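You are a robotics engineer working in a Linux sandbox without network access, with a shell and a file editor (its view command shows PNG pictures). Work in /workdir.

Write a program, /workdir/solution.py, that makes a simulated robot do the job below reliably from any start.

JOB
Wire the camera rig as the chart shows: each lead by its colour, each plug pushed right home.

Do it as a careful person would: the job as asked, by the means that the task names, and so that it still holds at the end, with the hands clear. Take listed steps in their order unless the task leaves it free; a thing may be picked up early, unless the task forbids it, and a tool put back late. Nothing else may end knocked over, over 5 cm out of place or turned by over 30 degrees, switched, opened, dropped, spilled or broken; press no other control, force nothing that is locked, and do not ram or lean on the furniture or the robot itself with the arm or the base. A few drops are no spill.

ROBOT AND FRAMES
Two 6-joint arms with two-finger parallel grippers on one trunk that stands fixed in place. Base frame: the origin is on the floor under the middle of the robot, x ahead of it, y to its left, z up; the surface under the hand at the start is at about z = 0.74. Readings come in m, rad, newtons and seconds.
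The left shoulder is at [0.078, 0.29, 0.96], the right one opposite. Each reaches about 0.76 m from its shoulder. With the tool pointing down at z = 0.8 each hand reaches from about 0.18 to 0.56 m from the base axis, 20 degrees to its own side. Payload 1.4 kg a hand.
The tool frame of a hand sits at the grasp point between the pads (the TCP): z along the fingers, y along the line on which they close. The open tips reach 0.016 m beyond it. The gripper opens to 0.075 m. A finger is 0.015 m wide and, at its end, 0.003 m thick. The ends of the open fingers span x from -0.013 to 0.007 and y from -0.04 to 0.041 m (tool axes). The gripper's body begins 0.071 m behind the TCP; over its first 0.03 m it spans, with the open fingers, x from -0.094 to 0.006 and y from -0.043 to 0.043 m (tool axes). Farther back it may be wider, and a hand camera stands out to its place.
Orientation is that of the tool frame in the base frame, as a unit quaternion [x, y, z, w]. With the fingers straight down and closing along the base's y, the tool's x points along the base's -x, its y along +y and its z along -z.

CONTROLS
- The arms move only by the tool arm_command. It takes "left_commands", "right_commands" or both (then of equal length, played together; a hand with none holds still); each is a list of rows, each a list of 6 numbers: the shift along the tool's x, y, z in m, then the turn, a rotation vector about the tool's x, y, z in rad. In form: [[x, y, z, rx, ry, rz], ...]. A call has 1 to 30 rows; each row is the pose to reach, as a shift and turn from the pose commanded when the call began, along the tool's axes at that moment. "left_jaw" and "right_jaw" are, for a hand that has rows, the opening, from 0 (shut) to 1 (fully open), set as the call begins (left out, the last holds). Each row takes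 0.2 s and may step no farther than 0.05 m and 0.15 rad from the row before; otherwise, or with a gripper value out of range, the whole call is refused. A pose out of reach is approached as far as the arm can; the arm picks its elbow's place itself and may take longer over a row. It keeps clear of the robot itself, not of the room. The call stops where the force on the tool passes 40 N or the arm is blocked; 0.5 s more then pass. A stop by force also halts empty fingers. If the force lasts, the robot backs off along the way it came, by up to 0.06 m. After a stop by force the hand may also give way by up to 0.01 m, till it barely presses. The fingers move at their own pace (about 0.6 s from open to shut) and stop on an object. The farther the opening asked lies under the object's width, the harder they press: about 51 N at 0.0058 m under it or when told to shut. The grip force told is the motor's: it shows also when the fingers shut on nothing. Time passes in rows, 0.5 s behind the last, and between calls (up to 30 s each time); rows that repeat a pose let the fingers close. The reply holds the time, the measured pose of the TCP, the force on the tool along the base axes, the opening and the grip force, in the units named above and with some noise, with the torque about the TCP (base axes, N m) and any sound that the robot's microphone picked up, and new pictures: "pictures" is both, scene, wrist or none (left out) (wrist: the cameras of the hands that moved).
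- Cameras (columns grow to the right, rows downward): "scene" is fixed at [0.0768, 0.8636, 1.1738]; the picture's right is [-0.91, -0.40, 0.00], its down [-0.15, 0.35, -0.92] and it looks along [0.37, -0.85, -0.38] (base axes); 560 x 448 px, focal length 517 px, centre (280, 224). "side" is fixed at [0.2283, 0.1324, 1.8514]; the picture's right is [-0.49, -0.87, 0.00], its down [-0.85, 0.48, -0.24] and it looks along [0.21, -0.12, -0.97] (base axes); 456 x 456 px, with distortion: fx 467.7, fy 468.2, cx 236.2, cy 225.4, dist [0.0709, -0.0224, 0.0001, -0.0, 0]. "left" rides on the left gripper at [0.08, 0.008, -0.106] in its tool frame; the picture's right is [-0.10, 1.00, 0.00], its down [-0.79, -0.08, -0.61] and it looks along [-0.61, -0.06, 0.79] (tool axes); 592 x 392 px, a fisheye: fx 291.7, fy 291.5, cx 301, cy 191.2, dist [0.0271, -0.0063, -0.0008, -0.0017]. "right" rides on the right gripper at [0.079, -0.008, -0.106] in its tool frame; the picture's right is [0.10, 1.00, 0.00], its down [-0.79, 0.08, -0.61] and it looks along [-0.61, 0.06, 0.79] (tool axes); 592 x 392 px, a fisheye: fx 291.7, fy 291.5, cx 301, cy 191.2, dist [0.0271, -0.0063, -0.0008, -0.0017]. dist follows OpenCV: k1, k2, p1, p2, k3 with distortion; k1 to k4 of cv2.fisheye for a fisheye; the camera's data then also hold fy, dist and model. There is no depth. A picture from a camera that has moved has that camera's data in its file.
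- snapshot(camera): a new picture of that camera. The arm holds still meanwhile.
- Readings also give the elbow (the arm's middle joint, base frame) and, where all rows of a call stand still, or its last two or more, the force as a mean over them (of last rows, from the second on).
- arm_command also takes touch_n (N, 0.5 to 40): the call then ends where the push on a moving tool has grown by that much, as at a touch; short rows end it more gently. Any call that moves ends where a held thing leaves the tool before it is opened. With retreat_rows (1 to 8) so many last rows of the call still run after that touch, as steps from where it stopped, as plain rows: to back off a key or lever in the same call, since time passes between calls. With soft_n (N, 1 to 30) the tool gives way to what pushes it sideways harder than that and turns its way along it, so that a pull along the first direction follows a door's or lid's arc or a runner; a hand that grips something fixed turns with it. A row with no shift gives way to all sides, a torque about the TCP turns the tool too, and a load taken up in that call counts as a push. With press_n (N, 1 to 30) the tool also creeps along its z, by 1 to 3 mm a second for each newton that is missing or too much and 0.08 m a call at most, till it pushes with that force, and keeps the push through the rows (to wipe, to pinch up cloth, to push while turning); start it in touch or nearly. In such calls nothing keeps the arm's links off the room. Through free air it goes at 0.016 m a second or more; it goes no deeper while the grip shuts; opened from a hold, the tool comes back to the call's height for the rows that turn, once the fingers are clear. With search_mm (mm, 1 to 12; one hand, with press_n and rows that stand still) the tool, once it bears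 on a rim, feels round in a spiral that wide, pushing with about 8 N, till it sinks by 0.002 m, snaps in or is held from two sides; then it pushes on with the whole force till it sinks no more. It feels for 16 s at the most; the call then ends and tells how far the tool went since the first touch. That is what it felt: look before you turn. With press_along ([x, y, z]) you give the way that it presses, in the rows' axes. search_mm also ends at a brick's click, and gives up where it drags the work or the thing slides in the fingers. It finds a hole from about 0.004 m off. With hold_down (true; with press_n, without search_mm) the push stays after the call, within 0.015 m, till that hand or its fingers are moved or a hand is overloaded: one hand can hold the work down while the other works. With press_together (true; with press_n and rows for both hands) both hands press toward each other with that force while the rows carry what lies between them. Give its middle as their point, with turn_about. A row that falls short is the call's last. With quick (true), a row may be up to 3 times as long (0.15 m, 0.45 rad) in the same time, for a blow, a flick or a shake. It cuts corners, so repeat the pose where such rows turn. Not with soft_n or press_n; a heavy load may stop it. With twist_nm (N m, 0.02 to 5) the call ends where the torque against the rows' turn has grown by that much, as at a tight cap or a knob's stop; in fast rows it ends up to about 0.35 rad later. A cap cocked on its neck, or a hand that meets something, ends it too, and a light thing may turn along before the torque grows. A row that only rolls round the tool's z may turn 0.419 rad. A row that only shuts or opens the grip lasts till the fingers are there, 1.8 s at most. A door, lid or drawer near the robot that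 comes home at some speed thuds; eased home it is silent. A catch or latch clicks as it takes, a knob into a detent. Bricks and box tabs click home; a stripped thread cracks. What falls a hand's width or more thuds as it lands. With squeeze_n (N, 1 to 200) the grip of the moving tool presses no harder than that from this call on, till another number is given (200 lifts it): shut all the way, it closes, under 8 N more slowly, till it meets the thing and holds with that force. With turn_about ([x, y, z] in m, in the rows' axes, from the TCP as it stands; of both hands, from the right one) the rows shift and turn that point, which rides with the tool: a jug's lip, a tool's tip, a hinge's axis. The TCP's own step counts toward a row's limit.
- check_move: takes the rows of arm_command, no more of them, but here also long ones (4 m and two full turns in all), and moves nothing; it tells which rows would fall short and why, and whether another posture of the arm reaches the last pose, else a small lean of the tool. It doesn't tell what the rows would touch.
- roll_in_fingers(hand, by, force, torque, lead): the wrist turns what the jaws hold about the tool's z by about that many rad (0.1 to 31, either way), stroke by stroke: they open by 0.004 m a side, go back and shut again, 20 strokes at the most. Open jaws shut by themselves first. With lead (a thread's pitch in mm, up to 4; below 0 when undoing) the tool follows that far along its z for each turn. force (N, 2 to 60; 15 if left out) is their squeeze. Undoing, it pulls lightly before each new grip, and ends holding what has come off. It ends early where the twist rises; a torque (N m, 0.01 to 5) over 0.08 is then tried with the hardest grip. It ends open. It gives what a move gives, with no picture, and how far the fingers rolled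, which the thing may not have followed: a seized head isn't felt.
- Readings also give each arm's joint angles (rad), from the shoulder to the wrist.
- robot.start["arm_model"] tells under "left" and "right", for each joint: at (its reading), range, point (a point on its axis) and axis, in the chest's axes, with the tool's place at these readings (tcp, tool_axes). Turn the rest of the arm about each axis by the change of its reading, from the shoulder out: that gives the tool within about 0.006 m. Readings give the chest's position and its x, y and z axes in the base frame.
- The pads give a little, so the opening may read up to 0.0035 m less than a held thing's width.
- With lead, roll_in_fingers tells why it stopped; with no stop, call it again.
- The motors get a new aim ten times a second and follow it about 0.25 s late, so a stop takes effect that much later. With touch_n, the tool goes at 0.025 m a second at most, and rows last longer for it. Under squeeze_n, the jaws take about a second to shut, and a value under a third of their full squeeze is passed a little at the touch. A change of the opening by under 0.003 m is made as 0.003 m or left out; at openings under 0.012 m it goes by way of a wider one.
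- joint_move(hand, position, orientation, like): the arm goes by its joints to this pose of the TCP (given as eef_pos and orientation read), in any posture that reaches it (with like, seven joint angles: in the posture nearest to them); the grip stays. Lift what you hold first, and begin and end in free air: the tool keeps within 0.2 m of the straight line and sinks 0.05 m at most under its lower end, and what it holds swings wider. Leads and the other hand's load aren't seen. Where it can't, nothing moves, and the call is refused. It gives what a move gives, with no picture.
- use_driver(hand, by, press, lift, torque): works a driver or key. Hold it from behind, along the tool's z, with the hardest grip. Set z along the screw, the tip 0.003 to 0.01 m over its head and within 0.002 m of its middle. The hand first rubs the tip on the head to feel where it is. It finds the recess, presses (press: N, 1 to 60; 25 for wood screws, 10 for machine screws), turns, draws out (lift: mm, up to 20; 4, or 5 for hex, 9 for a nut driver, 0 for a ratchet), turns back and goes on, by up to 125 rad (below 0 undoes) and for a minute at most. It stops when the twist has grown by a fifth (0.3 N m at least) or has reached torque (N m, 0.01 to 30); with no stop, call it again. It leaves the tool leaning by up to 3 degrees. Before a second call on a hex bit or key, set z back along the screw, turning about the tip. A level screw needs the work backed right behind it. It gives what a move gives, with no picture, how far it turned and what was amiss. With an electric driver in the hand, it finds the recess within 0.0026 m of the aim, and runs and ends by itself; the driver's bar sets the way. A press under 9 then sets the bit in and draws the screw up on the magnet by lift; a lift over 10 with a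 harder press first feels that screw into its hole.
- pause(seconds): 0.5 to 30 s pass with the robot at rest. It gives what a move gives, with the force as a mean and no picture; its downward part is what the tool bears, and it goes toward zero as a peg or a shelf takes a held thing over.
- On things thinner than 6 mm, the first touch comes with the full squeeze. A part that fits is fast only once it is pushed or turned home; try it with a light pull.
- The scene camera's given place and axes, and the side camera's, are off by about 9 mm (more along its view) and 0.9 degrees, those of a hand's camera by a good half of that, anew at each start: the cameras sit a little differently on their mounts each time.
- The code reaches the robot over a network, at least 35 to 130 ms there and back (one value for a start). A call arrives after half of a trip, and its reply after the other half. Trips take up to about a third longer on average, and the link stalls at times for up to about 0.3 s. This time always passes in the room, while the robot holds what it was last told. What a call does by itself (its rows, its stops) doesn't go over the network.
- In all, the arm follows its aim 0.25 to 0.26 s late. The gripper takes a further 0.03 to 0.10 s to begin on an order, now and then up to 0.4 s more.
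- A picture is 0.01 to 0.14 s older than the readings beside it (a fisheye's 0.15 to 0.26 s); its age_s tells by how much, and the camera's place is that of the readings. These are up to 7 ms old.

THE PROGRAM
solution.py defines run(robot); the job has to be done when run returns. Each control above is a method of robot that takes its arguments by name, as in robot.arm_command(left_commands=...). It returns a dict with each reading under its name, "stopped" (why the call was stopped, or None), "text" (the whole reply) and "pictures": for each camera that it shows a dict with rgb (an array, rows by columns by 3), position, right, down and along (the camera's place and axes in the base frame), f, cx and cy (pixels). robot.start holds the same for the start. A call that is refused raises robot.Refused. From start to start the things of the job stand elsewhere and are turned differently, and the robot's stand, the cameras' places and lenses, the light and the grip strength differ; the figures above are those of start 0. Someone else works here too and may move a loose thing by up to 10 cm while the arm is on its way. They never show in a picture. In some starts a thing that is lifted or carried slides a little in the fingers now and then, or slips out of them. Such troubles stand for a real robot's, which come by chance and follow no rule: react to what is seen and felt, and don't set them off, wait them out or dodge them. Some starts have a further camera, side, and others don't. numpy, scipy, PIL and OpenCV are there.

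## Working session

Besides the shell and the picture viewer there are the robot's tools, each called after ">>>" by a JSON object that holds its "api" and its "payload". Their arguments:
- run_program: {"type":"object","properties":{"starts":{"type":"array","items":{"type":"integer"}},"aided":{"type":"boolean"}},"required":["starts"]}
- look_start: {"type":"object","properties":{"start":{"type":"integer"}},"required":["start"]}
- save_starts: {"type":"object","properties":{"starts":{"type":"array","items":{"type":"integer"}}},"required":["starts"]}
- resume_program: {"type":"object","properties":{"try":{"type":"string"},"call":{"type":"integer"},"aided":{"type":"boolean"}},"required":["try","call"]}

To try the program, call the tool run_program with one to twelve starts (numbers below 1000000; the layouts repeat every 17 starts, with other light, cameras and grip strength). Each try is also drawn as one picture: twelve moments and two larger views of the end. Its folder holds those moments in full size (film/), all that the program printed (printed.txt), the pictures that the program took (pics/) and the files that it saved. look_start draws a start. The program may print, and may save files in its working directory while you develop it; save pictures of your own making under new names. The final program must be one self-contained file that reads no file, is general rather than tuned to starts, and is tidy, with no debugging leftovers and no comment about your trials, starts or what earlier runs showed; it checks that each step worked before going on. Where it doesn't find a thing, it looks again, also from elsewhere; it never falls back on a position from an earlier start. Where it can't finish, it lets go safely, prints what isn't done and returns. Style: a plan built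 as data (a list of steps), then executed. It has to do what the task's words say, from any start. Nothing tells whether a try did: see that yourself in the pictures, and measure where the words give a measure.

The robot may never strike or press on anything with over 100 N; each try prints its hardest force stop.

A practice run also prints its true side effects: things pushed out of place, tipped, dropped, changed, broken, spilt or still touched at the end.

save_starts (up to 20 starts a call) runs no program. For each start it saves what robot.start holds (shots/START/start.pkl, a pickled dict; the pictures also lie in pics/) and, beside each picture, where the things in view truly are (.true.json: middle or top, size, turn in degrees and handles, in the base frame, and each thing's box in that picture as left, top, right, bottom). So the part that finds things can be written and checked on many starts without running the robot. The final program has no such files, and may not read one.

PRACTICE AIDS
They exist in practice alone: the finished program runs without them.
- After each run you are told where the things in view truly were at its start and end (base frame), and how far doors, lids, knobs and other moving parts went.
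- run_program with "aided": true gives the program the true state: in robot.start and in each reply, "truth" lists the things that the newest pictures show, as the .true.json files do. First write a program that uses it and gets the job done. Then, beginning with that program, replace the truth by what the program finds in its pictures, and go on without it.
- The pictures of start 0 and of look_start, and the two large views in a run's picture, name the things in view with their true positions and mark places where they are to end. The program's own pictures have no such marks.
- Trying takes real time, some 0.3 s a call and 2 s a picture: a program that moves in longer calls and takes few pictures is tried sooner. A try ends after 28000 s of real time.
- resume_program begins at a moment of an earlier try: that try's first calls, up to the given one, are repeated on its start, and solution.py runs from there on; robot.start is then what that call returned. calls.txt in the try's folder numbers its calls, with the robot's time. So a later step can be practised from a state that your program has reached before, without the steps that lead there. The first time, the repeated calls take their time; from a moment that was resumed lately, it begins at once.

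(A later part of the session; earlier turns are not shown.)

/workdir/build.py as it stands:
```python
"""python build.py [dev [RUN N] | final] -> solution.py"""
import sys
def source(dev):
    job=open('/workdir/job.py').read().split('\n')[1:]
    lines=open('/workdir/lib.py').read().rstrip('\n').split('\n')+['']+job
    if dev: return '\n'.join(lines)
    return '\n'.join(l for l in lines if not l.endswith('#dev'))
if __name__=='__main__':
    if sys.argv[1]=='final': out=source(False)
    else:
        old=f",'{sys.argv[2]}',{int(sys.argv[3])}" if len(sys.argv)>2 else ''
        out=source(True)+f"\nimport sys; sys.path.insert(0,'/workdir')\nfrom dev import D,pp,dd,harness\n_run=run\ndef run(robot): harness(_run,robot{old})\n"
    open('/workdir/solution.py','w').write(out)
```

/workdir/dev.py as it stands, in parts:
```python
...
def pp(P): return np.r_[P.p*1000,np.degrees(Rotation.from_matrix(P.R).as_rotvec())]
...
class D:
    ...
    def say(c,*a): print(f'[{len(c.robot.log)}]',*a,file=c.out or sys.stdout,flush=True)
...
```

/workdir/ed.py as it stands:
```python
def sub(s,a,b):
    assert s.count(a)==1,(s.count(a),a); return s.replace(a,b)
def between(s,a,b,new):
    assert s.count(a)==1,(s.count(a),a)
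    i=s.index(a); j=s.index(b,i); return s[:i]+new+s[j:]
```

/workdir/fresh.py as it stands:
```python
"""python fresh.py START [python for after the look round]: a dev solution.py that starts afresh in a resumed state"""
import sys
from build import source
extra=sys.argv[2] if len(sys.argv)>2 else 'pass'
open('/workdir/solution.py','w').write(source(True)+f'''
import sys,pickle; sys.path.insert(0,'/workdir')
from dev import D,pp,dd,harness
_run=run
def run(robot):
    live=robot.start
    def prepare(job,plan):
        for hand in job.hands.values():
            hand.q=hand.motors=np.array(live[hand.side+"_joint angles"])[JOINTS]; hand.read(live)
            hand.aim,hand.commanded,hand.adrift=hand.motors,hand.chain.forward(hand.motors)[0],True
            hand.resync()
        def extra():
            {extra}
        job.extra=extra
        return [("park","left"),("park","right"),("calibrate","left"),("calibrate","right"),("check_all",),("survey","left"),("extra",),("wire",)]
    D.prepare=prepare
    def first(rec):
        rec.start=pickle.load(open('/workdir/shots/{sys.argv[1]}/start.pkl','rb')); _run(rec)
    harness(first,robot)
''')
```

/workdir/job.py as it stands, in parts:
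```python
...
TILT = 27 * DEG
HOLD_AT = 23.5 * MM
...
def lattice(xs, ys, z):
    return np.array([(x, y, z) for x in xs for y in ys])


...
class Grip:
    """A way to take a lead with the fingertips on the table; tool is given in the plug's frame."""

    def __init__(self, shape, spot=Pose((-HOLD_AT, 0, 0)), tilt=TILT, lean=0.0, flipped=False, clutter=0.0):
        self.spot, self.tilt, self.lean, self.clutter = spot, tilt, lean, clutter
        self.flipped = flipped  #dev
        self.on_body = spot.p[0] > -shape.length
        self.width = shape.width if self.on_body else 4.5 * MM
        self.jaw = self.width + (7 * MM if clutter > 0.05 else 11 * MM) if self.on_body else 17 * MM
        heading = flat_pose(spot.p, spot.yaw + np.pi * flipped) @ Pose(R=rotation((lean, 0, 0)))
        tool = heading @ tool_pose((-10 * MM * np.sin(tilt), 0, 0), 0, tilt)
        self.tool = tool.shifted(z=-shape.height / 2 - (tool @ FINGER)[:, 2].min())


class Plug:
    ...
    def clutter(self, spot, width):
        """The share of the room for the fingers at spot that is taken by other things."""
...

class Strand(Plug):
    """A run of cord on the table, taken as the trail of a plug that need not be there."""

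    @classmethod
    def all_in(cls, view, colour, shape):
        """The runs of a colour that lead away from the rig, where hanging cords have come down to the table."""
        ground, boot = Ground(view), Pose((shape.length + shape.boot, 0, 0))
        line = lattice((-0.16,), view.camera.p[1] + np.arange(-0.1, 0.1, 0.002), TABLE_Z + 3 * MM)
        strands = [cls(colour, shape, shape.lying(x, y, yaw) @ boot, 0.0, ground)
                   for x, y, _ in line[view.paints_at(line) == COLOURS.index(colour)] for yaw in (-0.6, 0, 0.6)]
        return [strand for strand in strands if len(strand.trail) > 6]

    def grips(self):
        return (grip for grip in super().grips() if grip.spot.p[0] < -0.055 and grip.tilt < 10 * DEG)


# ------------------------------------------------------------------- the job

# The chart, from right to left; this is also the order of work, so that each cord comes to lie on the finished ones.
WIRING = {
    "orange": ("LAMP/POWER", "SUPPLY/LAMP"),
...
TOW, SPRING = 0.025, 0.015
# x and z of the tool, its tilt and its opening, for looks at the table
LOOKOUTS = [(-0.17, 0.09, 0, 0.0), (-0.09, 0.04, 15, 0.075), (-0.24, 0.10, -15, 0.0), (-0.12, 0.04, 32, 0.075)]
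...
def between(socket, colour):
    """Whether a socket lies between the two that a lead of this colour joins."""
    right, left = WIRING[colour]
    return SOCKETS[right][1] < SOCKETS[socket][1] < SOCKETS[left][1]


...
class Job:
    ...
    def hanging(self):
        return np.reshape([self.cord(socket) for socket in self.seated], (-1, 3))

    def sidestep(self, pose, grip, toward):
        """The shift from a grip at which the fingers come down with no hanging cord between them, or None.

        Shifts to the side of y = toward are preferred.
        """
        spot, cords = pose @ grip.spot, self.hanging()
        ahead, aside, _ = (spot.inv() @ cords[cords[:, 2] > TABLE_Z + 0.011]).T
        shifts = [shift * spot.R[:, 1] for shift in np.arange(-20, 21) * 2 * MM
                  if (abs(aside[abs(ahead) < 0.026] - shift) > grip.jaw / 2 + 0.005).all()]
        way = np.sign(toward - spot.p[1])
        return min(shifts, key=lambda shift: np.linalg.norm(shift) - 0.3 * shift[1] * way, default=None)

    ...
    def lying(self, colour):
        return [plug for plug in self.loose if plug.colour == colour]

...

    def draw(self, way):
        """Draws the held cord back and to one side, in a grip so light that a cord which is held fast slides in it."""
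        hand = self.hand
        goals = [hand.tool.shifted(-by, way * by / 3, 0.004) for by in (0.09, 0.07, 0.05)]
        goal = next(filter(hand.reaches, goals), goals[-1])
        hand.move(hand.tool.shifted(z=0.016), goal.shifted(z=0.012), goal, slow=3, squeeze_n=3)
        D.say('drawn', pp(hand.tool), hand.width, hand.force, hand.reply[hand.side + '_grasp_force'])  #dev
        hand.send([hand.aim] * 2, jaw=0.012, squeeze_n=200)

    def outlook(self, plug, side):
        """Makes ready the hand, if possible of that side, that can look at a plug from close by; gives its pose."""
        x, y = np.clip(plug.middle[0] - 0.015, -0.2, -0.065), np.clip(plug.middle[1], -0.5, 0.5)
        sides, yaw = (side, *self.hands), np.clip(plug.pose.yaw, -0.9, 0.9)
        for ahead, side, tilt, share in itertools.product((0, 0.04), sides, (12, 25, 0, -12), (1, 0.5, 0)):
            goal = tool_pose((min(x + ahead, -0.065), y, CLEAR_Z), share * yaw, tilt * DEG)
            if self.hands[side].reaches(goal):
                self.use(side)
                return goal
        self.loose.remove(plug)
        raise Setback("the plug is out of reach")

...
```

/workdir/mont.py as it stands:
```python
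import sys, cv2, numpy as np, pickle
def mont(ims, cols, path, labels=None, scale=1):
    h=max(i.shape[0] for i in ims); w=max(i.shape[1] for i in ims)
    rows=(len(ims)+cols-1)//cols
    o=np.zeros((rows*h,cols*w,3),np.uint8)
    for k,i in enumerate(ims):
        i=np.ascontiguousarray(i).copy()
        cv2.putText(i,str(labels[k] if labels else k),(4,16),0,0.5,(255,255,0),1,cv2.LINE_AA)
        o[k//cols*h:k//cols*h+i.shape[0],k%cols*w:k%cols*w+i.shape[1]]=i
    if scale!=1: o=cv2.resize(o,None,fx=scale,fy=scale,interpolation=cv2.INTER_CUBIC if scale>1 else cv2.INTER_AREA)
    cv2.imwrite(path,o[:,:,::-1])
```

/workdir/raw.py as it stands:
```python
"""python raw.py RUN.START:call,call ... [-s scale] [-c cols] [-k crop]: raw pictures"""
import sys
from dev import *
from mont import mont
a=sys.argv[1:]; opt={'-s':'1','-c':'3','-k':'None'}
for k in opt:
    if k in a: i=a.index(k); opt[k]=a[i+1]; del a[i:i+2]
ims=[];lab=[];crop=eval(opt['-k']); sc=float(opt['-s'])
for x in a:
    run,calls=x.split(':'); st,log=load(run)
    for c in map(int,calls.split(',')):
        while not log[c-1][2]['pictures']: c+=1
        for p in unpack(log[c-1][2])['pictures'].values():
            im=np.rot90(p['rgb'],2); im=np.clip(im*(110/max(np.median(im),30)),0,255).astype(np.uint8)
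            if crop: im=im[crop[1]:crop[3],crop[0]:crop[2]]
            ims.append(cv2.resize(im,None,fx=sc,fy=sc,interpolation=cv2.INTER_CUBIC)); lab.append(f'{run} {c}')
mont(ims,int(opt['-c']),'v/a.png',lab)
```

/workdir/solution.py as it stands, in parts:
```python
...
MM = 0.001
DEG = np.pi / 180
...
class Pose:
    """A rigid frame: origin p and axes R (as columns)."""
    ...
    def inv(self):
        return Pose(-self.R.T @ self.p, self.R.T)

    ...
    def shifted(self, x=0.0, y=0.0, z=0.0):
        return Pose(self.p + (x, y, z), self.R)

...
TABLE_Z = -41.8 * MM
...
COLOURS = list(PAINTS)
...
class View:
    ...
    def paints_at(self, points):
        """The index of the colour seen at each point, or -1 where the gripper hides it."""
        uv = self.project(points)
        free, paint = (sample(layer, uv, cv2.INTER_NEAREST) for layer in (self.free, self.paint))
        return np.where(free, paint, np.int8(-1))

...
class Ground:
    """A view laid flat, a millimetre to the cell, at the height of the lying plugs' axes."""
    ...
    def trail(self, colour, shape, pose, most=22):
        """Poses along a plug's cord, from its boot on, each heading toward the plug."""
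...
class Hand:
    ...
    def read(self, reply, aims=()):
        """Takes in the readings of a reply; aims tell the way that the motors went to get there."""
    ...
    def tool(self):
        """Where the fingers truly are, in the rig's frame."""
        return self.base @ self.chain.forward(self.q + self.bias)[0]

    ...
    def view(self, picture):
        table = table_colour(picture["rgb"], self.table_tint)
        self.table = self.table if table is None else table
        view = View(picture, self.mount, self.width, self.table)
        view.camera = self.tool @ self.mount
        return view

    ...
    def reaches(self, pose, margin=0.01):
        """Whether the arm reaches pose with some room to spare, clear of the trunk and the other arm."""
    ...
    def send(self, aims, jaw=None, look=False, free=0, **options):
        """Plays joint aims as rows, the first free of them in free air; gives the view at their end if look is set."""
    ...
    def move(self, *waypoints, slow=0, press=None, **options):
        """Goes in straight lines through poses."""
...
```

View /workdir/v/a.png

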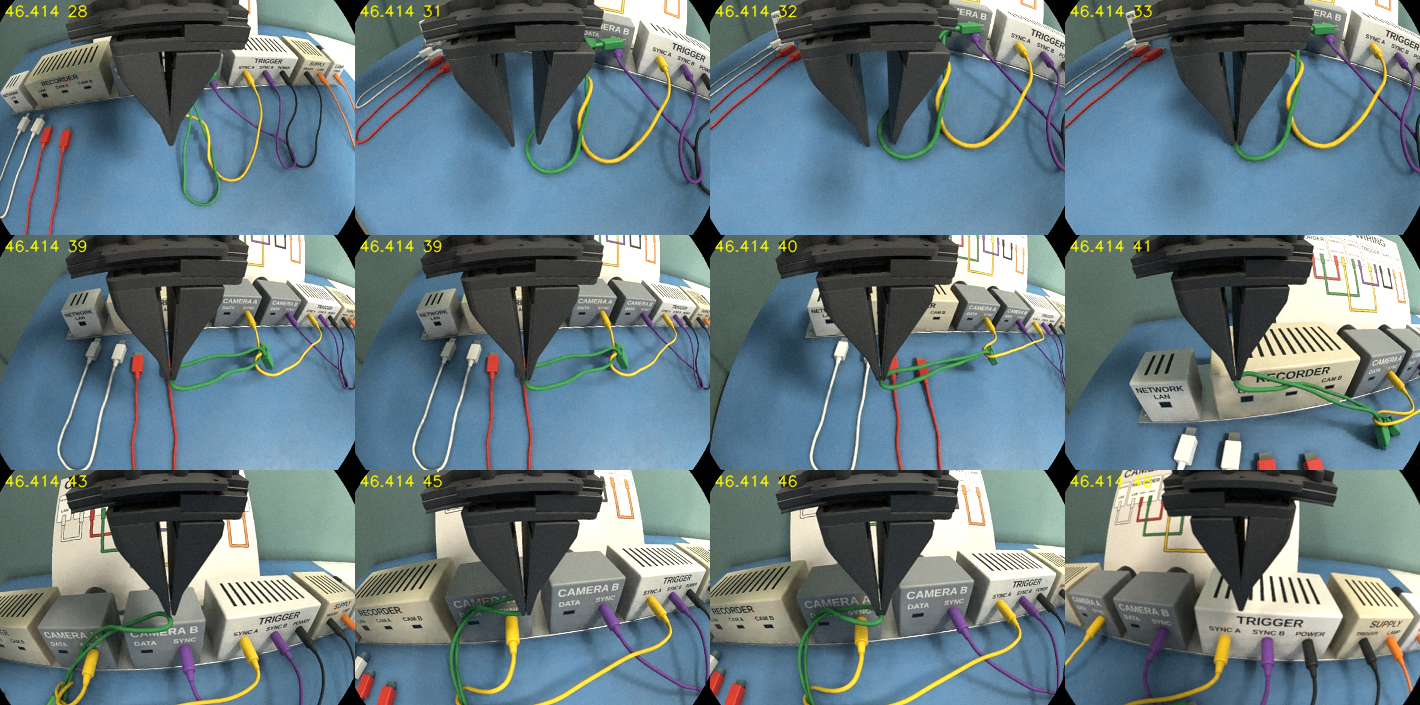

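```bash
cd /workdir && python raw.py 46.414:15,16,17,18,21,26 -s 0.8 -c 3; grep "seat" runs/046_start414/out.txt | sed -n '1,24p' | cut -c1-170 | grep -v "NETW\|LAN\|SUPPLY\|LAMP"
```

```text
[17] seat TRIGGER/POWER 37 [ 0.7 -0.4 -0.6  0.0 -1.1 -1.5] 1.0 1.0 [0.7 0.5]
[17] seat TRIGGER/SYNC B 37 [ 0.8 -0.1 -0.4 -0.1  0.7 -0.3] 0.76 1.0 [0.8 0.6]
[17] seat TRIGGER/SYNC A 37 [ 0.9 -0.0 -0.6 -0.1 -0.5 -0.3] 1.0 1.0 [0.9 0.7]
[17] seat CAMERA B/SYNC 37 [ 0.2  0.1  0.1  0.0 -1.4  0.7] 0.62 0.4 [ 0.2  0.0 -2.5 -0.8 -0.0 -2.1]
[19] seat CAMERA B/DATA 35 [-0.1 -0.2 -0.1 -0.0  0.7  0.4] 0.91 1.0 [-0.1 -8.1]
[19] seat CAMERA A/SYNC 35 [ 0.9 -0.3 -0.5 -0.1 -0.9  0.9] 0.98 1.0 [0.9 0.8]
[19] seat CAMERA A/DATA 35 [ 0.0 -1.4  0.0  0.0  0.2 20.2] 0.02 0.0 [-0.8 -5.6 -1.4 -2.0 -2.0  0.0]
[19] seat RECORDER/CAM B 35 [-1.7  0.0 -0.0  0.0 -0.1 -0.1] 0.08 0.0 [-1.7 -6.1 -1.1 -0.8 -2.8 -0.8]
[20] seat RECORDER/CAM A 26 [-6.0  0.2 -0.0  0.0 -0.6 -0.5] 0.09 0.0 [-1.0 -6.0 -2.1 -1.0 -4.6  0.8]
[41] seat RECORDER/CAM A 26 [ 4.4  0.4 -0.0 -0.1  0.1  0.3] 0.12 0.0 [ 4.4 -6.3  1.6  3.0  1.9  0.9]
[42] seat RECORDER/CAM B 30 [-1.7 -0.1 -0.1  0.0 -0.1  0.0] 0.07 0.0 [-1.7 -5.8 -1.5 -1.8 -2.1 -1.1]
[42] seat CAMERA A/DATA 30 [ -1.5   0.9  -0.0  -0.0   0.3 -10.4] 0.05 0.0 [-0.6 -5.2 -2.4 -1.5 -0.1 -1.9]
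[42] seat CAMERA A/SYNC 30 [ 1.0 -0.3 -0.6 -0.1 -1.0  0.0] 0.98 1.0 [1.0 0.8]
[42] seat CAMERA B/DATA 30 [-1.8  0.1 -0.1 -0.0 -0.4 -0.1] 0.14 0.0 [-1.8 -6.1 -2.9 -2.8 -1.7 -1.7]
[44] seat CAMERA B/DATA 22 [ 3.0 -0.2  0.1  0.1  0.2 -0.1] 0.08 0.12 [ 3.0 -6.0 -0.9 -0.9  2.1  0.5]
[46] seat CAMERA B/DATA 27 [-2.4 -0.0 -0.1 -0.0 -0.1  0.0] 0.05 0.0 [-2.4 -2.9 -2.2 -2.4 -2.5 -2.1]
[48] seat CAMERA B/SYNC 29 [ 0.5 -0.1 -0.3 -0.0 -0.9  0.8] 0.86 1.0 [0.5 0.3]
```

View /workdir/v/a.png

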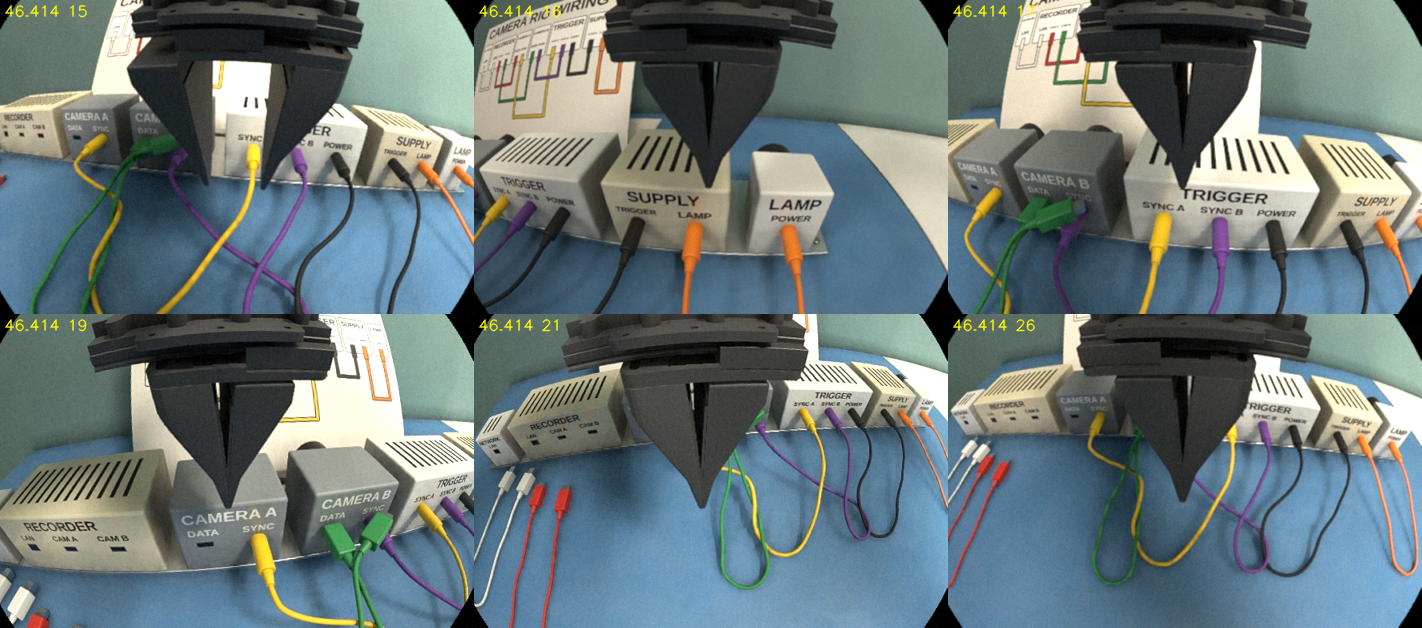

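```bash
cd /workdir && cat > e46.py <<'EOF'
from ed import sub,between
s=open('job.py').read()
s=between(s,'class Strand(Plug):','# ------------------------------------------------------------------- the job','''class Strand(Plug):
    """A straight run of cord that leads away from the rig, taken as the trail of a plug that need not be there."""

    @classmethod
    def all_in(cls, view, colour, shape):
        ground, boot = Ground(view), Pose((shape.length + shape.boot, 0, 0))
        line = lattice((-0.12,), view.camera.p[1] + np.arange(-0.07, 0.07, 0.002), TABLE_Z + 3 * MM)
        strands = [cls(colour, shape, shape.lying(x, y, yaw) @ boot, 0.0, ground)
                   for x, y, _ in line[view.paints_at(line) == COLOURS.index(colour)] for yaw in (-0.6, 0, 0.6)]
        return [strand for strand in strands
                if len(strand.trail) > 9 and np.ptp([pose.yaw for pose in strand.trail[:9]]) < 35 * DEG]

    def grips(self):
        for grip in super().grips():
            grip.straddles = True
            if -0.085 < grip.spot.p[0] < -0.055 and grip.tilt < 10 * DEG:
                yield grip


''')
s=sub(s,'''        self.on_body = spot.p[0] > -shape.length
''','''        self.on_body, self.straddles = spot.p[0] > -shape.length, False
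''')
s=sub(s,'''        spot, cords = pose @ grip.spot, self.hanging()
        ahead, aside''','''        spot, cords = pose @ grip.spot, np.zeros((0, 3)) if grip.straddles else self.hanging()
        ahead, aside''')
s=between(s,'    def draw(self, way):','    def outlook(self','''    def draw(self, way):
        """Draws the held cord up, back and to one side, in a grip so light that a cord which is held fast slides."""
        hand = self.hand
        start, aside = hand.tool, way * 0.03
        goal = next(filter(hand.reaches, [start.shifted(-by, aside) for by in (0.06, 0.045)]), start.shifted(-0.03, aside))
        hand.move(start.shifted(-0.015, 0, 0.05), goal.shifted(z=0.05), slow=2, squeeze_n=3, look=True)  #dev
        D.say('drawn', pp(hand.tool), pp(goal), hand.width, hand.force, hand.reply[hand.side + '_grasp_force'])  #dev
        hand.move(goal.shifted(z=0.006), slow=1, look=True)  #dev
        D.say('drawn', pp(hand.tool), pp(goal), hand.width, hand.force, hand.reply[hand.side + '_grasp_force'])  #dev
        # The opened fingers go back along the cord, so that no taut loop stays on them.
        hand.move(goal.shifted(z=0.006), goal.shifted(0.03, 0, 0.006), slow=2, jaw=0.012, squeeze_n=200, look=True)

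''')
open('job.py','w').write(s)
s=open('fresh.py').read()
s=sub(s,'''("check_all",),("survey","left"),("extra",)''','''("extra",)''')
open('fresh.py','w').write(s)
EOF
python e46.py && python fresh.py 414 "job.seated={k for k,c in job.wiring.items() if c in ('orange','black','purple','yellow')}|{'CAMERA B/DATA'}; job.survey('left'); job.searches['green']=2; D.cap=len(job.robot.log)+24" && python -m py_compile solution.py && echo ok
```

```text
ok
```

>>> {"api": "resume_program", "payload": {"try": "044_start414", "call": 306, "aided": false}}

```text
start 414: the program ran to its end; ended at 976 s after 74 calls; force stops 0; side effects: none; picture: runs/047_start414/film.png
truly, at the start (base frame, m): white lead middle [0.382, 0.366, 0.743]; white plug middle [0.503, 0.366, 0.747], turned -102.0 degrees; white plug middle [0.492, 0.317, 0.747], turned -102.0 degrees; red lead middle [0.363, 0.26, 0.743]; red plug middle [0.482, 0.25, 0.746], turned -107.0 degrees; red plug middle [0.467, 0.202, 0.746], turned -107.0 degrees; green lead middle [0.337, 0.05, 0.743]; green plug middle [0.431, 0.123, 0.746], turned -66.0 degrees; green plug middle [0.452, 0.078, 0.746], turned -65.0 degrees; yellow lead middle [0.279, 0.023, 0.746]; yellow plug middle [0.397, 0.013, 0.747], turned -106.0 degrees; yellow plug middle [0.385, -0.042, 0.746], turned -114.0 degrees; purple lead middle [0.382, -0.143, 0.747]; purple plug middle [0.472, -0.075, 0.747], turned 133.0 degrees; purple plug middle [0.497, -0.112, 0.746], turned 102.0 degrees; black lead middle [0.392, -0.214, 0.744]
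truly, at the end (base frame, m): white lead middle [0.382, 0.366, 0.743]; white plug middle [0.503, 0.366, 0.747], turned -102.0 degrees; white plug middle [0.492, 0.317, 0.747], turned -102.0 degrees; red lead middle [0.343, 0.266, 0.743]; red plug middle [0.465, 0.285, 0.746], turned -93.0 degrees; red plug middle [0.454, 0.237, 0.746], turned -91.0 degrees; green lead middle [0.41, 0.026, 0.758]; green plug middle [0.5, -0.005, 0.786], turned -159.0 degrees; green plug middle [0.523, 0.016, 0.78], turned -90.0 degrees; yellow lead middle [0.425, -0.019, 0.763]; yellow plug middle [0.525, 0.078, 0.781], turned -89.0 degrees; yellow plug middle [0.525, -0.098, 0.781], turned -90.0 degrees; purple lead middle [0.424, -0.1, 0.767]; purple plug middle [0.525, -0.026, 0.781], turned 91.0 degrees; purple plug middle [0.525, -0.143, 0.781], turned 90.0 degrees; black lead middle [0.42, -0.189, 0.762]
74 calls 0 setbacks; Not plugged in: RECORDER/CAM B, CAMERA A/DATA, RECORDER/CAM A, RECORDER/LAN, NETWORK/LAN
```

```bash
cd /workdir && grep -v "\] \(land\|push\|grip\|seat\|    at\|cal\|rig\|note\)" runs/047_start414/out.txt | sed 's/np.float64//g' | cut -c1-250 | sed -n '1,40p'; python raw.py 47.414:27,28,29,30,31,32,36,39 -s 0.6 -c 4
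```

```text
[26] ===== draw green 1 [(5, (-0.6), 15), (4, (-0.0), 15), (4, (0.6), 15), (40, (-0.6), 13), (40, (-0.0), 22), (41, (-0.6), 22), (41, (-0.0), 22)]
[26] strand left [-186.2    2.5  -38.8    0.0    0.0  157.6] 8 0.0
[27] pick 6 [-0.0  0.4 -1.3  0.2  0.2 -0.1] plug [-84.1  12.3 -35.8   0.0   0.0 -34.4] 1.0 off [-0.1  0.1 21.8 -0.2  0.1 -0.1] [-0.3 -0.1  0.6]
[28] pick 6 [ 0.2  0.4 -0.2  0.1  0.1 -0.0] plug [-84.4  11.4 -35.8   0.0   0.0 -34.4] 1.0 off [ 1.7  0.1 -1.5 -0.1  0.2 -0.2] [-0.1  0.1  3.7]
[28] pick 6 [ 0.2  0.4 -0.2  0.1  0.1 -0.0] plug [-84.4  11.4 -35.8   0.0   0.0 -34.4] 1.0 off [ 1.7  0.1 -1.5 -0.1  0.2 -0.2] [-0.1  0.1  3.7]
[29] width 0.0021 58.9
[30] drawn [-201.3   21.4   27.7   29.4  160.0   -3.6] [-245.5   30.6  -27.3   33.7  168.7   -2.7] 0.0036 [ 8.5 -1.1 -1.5] 7.6
[31] drawn [-202.3   19.2  -11.4   29.0  159.7   -4.2] [-245.5   30.6  -27.3   33.7  168.7   -2.7] 0.0036 [ 6.9 -0.2  1.1] 7.7
[37] ===== search green
[61] ===== press home CAMERA B/DATA [-2.2 17.3 -0.2 -0.4 -1.5 -0.7]
```

View /workdir/v/a.png

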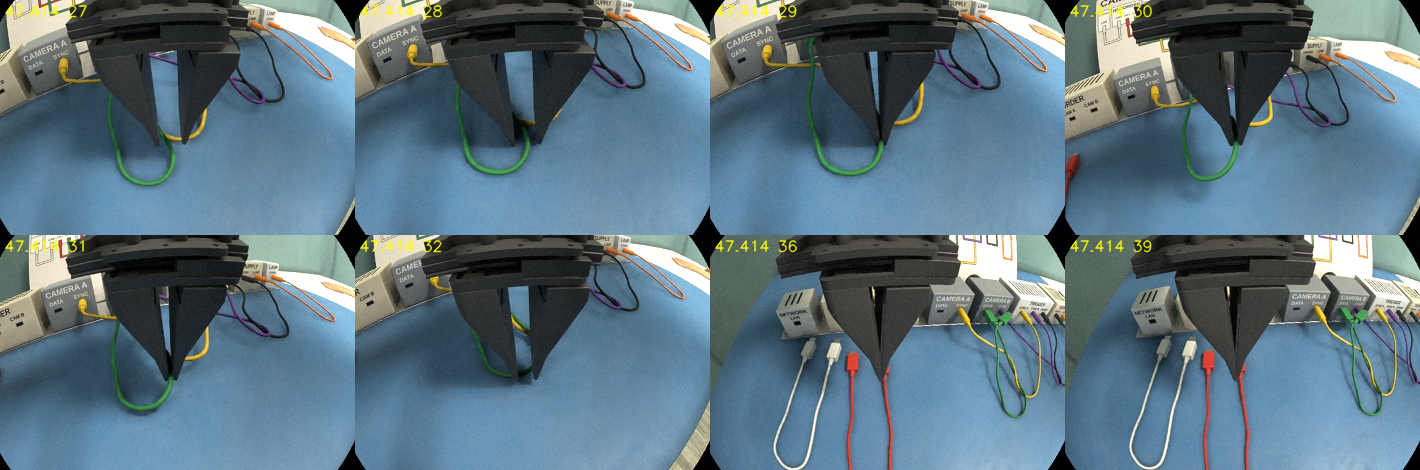

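```bash
cd /workdir && cat > e47.py <<'EOF'
from ed import sub,between
s=open('job.py').read()
s=sub(s,'''        for grip in super().grips():
            grip.straddles = True
            if -0.085 < grip.spot.p[0] < -0.055 and grip.tilt < 10 * DEG:
                yield grip
''','''        for pose, tilt in itertools.product(self.trail[1:6], (-12, 8)):
            spot = self.pose.inv() @ pose
            yield Grip(self.shape, spot, tilt * DEG, clutter=self.clutter(spot, 7 * MM), straddles=True)
''')
s=sub(s,'''    """A way to take a lead with the fingertips on the table; tool is given in the plug's frame."""

    def __init__(self, shape, spot=Pose((-HOLD_AT, 0, 0)), tilt=TILT, lean=0.0, flipped=False, clutter=0.0):
''','''    """A way to take a lead with the fingertips on the table; tool is given in the plug's frame.

    Unless it straddles them, the fingers push hanging cords aside on their way down.
    """

    def __init__(self, shape, spot=Pose((-HOLD_AT, 0, 0)), tilt=TILT, lean=0.0, flipped=False, clutter=0.0,
                 straddles=False):
''')
s=sub(s,"spot.p[0] > -shape.length, False\n","spot.p[0] > -shape.length, straddles\n")
s=between(s,'    def draw(self, way):','    def outlook(self','''    def draw(self, way):
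        """Draws the held cord up, back and to one side, bit by bit, for as long as it comes along freely."""
        hand, start = self.hand, self.hand.tool
        for back, aside, up in DRAW:
            goal = start.shifted(-back, way * aside, up)
            if not hand.reaches(goal):
                break
            hand.move(goal, slow=1, press=np.zeros(6))
            hand.send([hand.aim], look=True)  #dev
            D.say('drawn', pp(hand.tool)[:3], pp(goal)[:3], hand.width, hand.force)  #dev
            if hand.stopped or np.linalg.norm(goal.p - hand.tool.p) > 0.016:
                break
        # The opened fingers go some way along the cord, so that no taut loop stays on them.
        down = hand.tool.shifted(0.005, 0, start.p[2] + 0.006 - hand.tool.p[2])
        hand.move(down, slow=1, press=np.zeros(6))
        hand.move(down.shifted(0.02), slow=1, jaw=0.012)
        hand.send([hand.aim], look=True)  #dev

''')
s=sub(s,'''# x and z of the tool, its tilt''','''# the stages in which a lead is drawn off the seated ones by its cord: back, aside and up
DRAW = [(0.01, 0.0, 0.03), (0.02, 0.01, 0.05), (0.035, 0.025, 0.05), (0.05, 0.035, 0.04), (0.07, 0.04, 0.03)]
# x and z of the tool, its tilt''')
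open('job.py','w').write(s)
EOF
python e47.py && python fresh.py 414 "job.seated={k for k,c in job.wiring.items() if c in ('orange','black','purple','yellow')}|{'CAMERA B/DATA'}; job.survey('left'); job.searches['green']=2; D.cap=len(job.robot.log)+24" && python -m py_compile solution.py && echo ok
```

```text
ok
```

>>> {"api": "resume_program", "payload": {"try": "044_start414", "call": 306, "aided": false}}

```text
start 414: the program ran to its end; ended at 881 s after 47 calls; force stops 0; side effects: none; picture: runs/048_start414/film.png
truly, at the start (base frame, m): white lead middle [0.382, 0.366, 0.743]; white plug middle [0.503, 0.366, 0.747], turned -102.0 degrees; white plug middle [0.492, 0.317, 0.747], turned -102.0 degrees; red lead middle [0.363, 0.26, 0.743]; red plug middle [0.482, 0.25, 0.746], turned -107.0 degrees; red plug middle [0.467, 0.202, 0.746], turned -107.0 degrees; green lead middle [0.337, 0.05, 0.743]; green plug middle [0.431, 0.123, 0.746], turned -66.0 degrees; green plug middle [0.452, 0.078, 0.746], turned -65.0 degrees; yellow lead middle [0.279, 0.023, 0.746]; yellow plug middle [0.397, 0.013, 0.747], turned -106.0 degrees; yellow plug middle [0.385, -0.042, 0.746], turned -114.0 degrees; purple lead middle [0.382, -0.143, 0.747]; purple plug middle [0.472, -0.075, 0.747], turned 133.0 degrees; purple plug middle [0.497, -0.112, 0.746], turned 102.0 degrees; black lead middle [0.392, -0.214, 0.744]
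truly, at the end (base frame, m): white lead middle [0.382, 0.366, 0.743]; white plug middle [0.503, 0.366, 0.747], turned -102.0 degrees; white plug middle [0.492, 0.317, 0.747], turned -102.0 degrees; red lead middle [0.343, 0.266, 0.743]; red plug middle [0.465, 0.285, 0.746], turned -93.0 degrees; red plug middle [0.454, 0.237, 0.746], turned -91.0 degrees; green lead middle [0.392, 0.034, 0.758]; green plug middle [0.438, -0.002, 0.755], turned 177.0 degrees; green plug middle [0.523, 0.017, 0.781], turned -93.0 degrees; yellow lead middle [0.422, -0.015, 0.763]; yellow plug middle [0.525, 0.078, 0.781], turned -89.0 degrees; yellow plug middle [0.525, -0.098, 0.781], turned -90.0 degrees; purple lead middle [0.424, -0.1, 0.768]; purple plug middle [0.525, -0.026, 0.781], turned 91.0 degrees; purple plug middle [0.525, -0.143, 0.781], turned 90.0 degrees; black lead middle [0.42, -0.189, 0.762]
47 calls 0 setbacks; Not plugged in: RECORDER/CAM B, CAMERA A/DATA, RECORDER/CAM A, RECORDER/LAN, NETWORK/LAN
```

```bash
cd /workdir && grep -v "\] \(land\|push\|grip\|seat\|    at\|cal\|rig\)" runs/048_start414/out.txt | sed 's/np.float64//g' | cut -c1-200 | sed -n '9,40p'; python raw.py 48.414:27,29,31,33,35,37,39,42,45 -s 0.7 -c 3
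```

```text
[26] ===== draw green 1 [(5, (-0.6), 15), (4, (-0.0), 14), (4, (0.6), 15), (5, (-0.0), 14), (5, (0.6), 14), (40, (-0.6), 22), (40, (-0.0), 22), (41, (-0.6), 22), (40, (-0.0), 22), (41, (-0.6), 22), (4
[26] strand left [-131.9   40.8  -38.8    0.0    0.0   -4.4] 8 0.0
[27] pick 17 [-1.0  0.4 -2.4  0.7  0.2 -0.1] plug [-83.7  14.7 -35.8   0.0   0.0 -34.4] 1.0 off [-1.6 -0.5 20.8  0.5  0.3 -0.1] [ 0.3 -0.0  0.4]
[28] pick 11 [-0.4  0.1 -0.5  0.1  0.0 -0.0] plug [-83.7  14.7 -35.8   0.0   0.0 -34.4] 1.0 off [ 0.3 -1.3 -2.0 -0.1 -0.3 -0.2] [-0.1 -0.1  3.0]
[28] pick 11 [-0.4  0.1 -0.5  0.1  0.0 -0.0] plug [-83.7  14.7 -35.8   0.0   0.0 -34.4] 1.0 off [ 0.3 -1.3 -2.0 -0.1 -0.3 -0.2] [-0.1 -0.1  3.0]
[29] width 0.0021 59.0
[31] drawn [-141.7   42.0   -0.0] [-142.9   39.7    2.5] 0.0021 [ 1.1 -0.9 -0.4]
[33] drawn [-152.8   49.4   20.4] [-152.9   49.7   22.5] 0.0021 [ 1.1 -1.3 -0.5]
[35] drawn [-167.3   63.3   20.8] [-167.9   64.7   22.5] 0.0021 [ 1.2 -1.3 -0.3]
[37] drawn [-181.5   73.1   10.8] [-182.9   74.7   12.5] 0.0021 [ 1.5 -1.5 -1.0]
[39] drawn [-200.2   79.9    1.3] [-202.9   79.7    2.5] 0.0021 [ 1.3 -0.5 -0.3]Traceback (most recent call last):
  File "/workdir/raw.py", line 12, in <module>
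    while not log[c-1][2]['pictures']: c+=1
              ~~~^^^^^
IndexError: list index out of range
```

View /workdir/v/a.png

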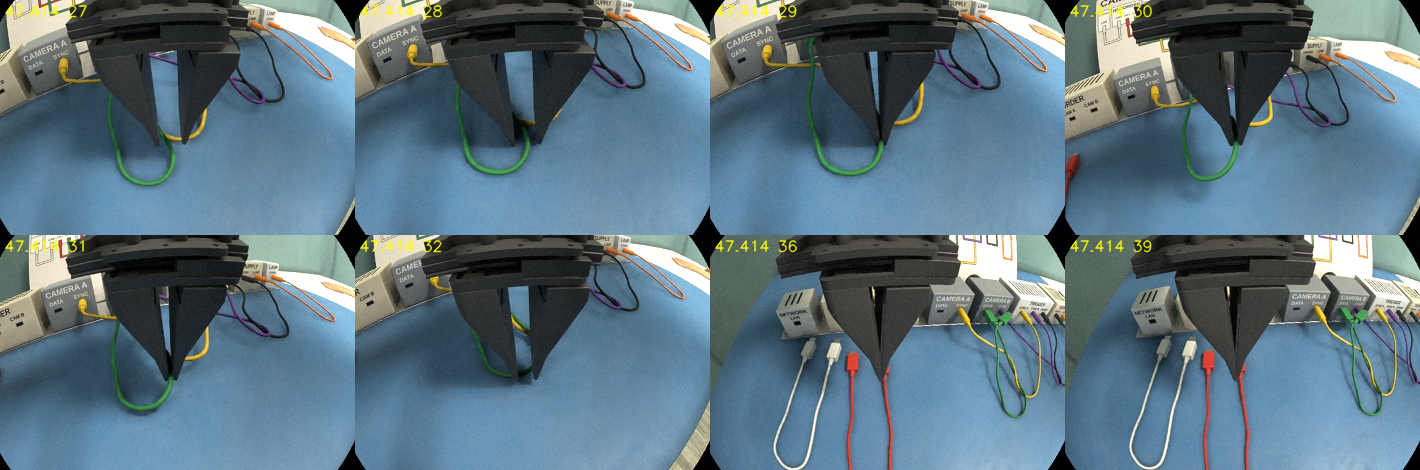

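```bash
cd /workdir && python raw.py 48.414:27,29,31,33,35,37,39,42 -s 0.6 -c 4
```

```text
(no output)
```

View /workdir/v/a.png

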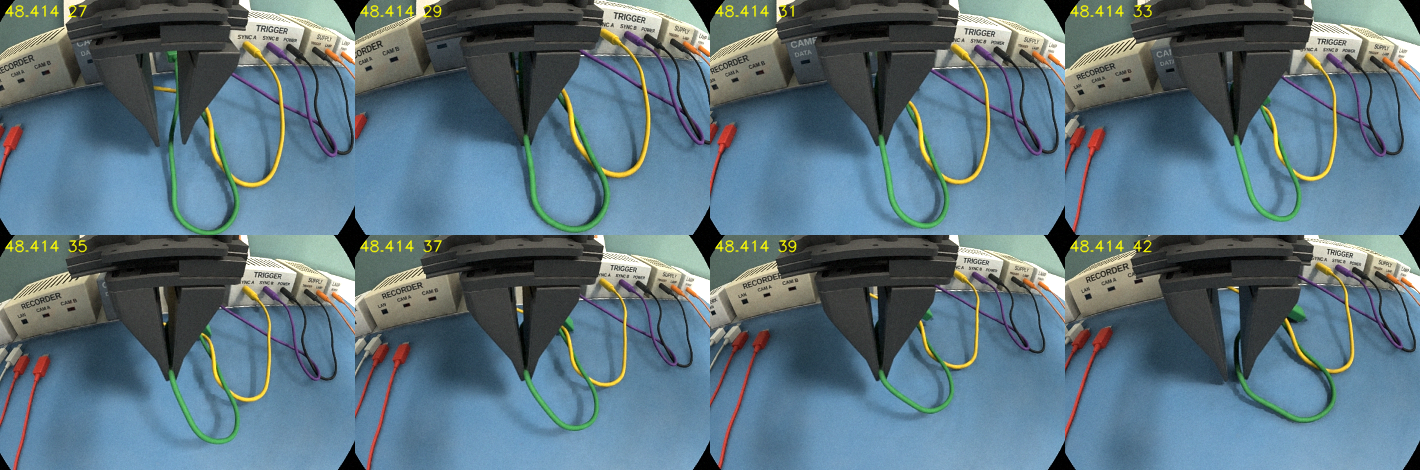

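```bash
cd /workdir && python fresh.py 414 "job.seated={k for k,c in job.wiring.items() if c in ('orange','black','purple','yellow')}|{'CAMERA B/DATA'}; job.survey('left'); job.searches['green']=2; D.cap=len(job.robot.log)+110" && python -m py_compile solution.py && echo ok
```

```text
ok
```

>>> {"api": "resume_program", "payload": {"try": "044_start414", "call": 306, "aided": false}}

```text
start 414: the program ran to its end; ended at 1110 s after 139 calls; force stops 0; side effects: none; picture: runs/049_start414/film.png
truly, at the start (base frame, m): white lead middle [0.382, 0.366, 0.743]; white plug middle [0.503, 0.366, 0.747], turned -102.0 degrees; white plug middle [0.492, 0.317, 0.747], turned -102.0 degrees; red lead middle [0.363, 0.26, 0.743]; red plug middle [0.482, 0.25, 0.746], turned -107.0 degrees; red plug middle [0.467, 0.202, 0.746], turned -107.0 degrees; green lead middle [0.337, 0.05, 0.743]; green plug middle [0.431, 0.123, 0.746], turned -66.0 degrees; green plug middle [0.452, 0.078, 0.746], turned -65.0 degrees; yellow lead middle [0.279, 0.023, 0.746]; yellow plug middle [0.397, 0.013, 0.747], turned -106.0 degrees; yellow plug middle [0.385, -0.042, 0.746], turned -114.0 degrees; purple lead middle [0.382, -0.143, 0.747]; purple plug middle [0.472, -0.075, 0.747], turned 133.0 degrees; purple plug middle [0.497, -0.112, 0.746], turned 102.0 degrees; black lead middle [0.392, -0.214, 0.744]
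truly, at the end (base frame, m): white lead middle [0.394, 0.375, 0.753]; white plug middle [0.525, 0.385, 0.782], turned -90.0 degrees; white plug middle [0.489, 0.318, 0.747], turned -96.0 degrees; red lead middle [0.411, 0.182, 0.762]; red plug middle [0.523, 0.245, 0.781], turned -90.0 degrees; red plug middle [0.523, 0.121, 0.781], turned -90.0 degrees; green lead middle [0.42, 0.089, 0.763]; green plug middle [0.523, 0.195, 0.781], turned -90.0 degrees; green plug middle [0.523, 0.017, 0.781], turned -93.0 degrees; yellow lead middle [0.421, -0.005, 0.762]; yellow plug middle [0.525, 0.079, 0.781], turned -90.0 degrees; yellow plug middle [0.525, -0.098, 0.781], turned -91.0 degrees; purple lead middle [0.424, -0.1, 0.767]; purple plug middle [0.525, -0.026, 0.781], turned 91.0 degrees; purple plug middle [0.525, -0.143, 0.781], turned 90.0 degrees; black lead middle [0.42, -0.189, 0.762]
139 calls 1 setbacks; Not plugged in: RECORDER/LAN
```

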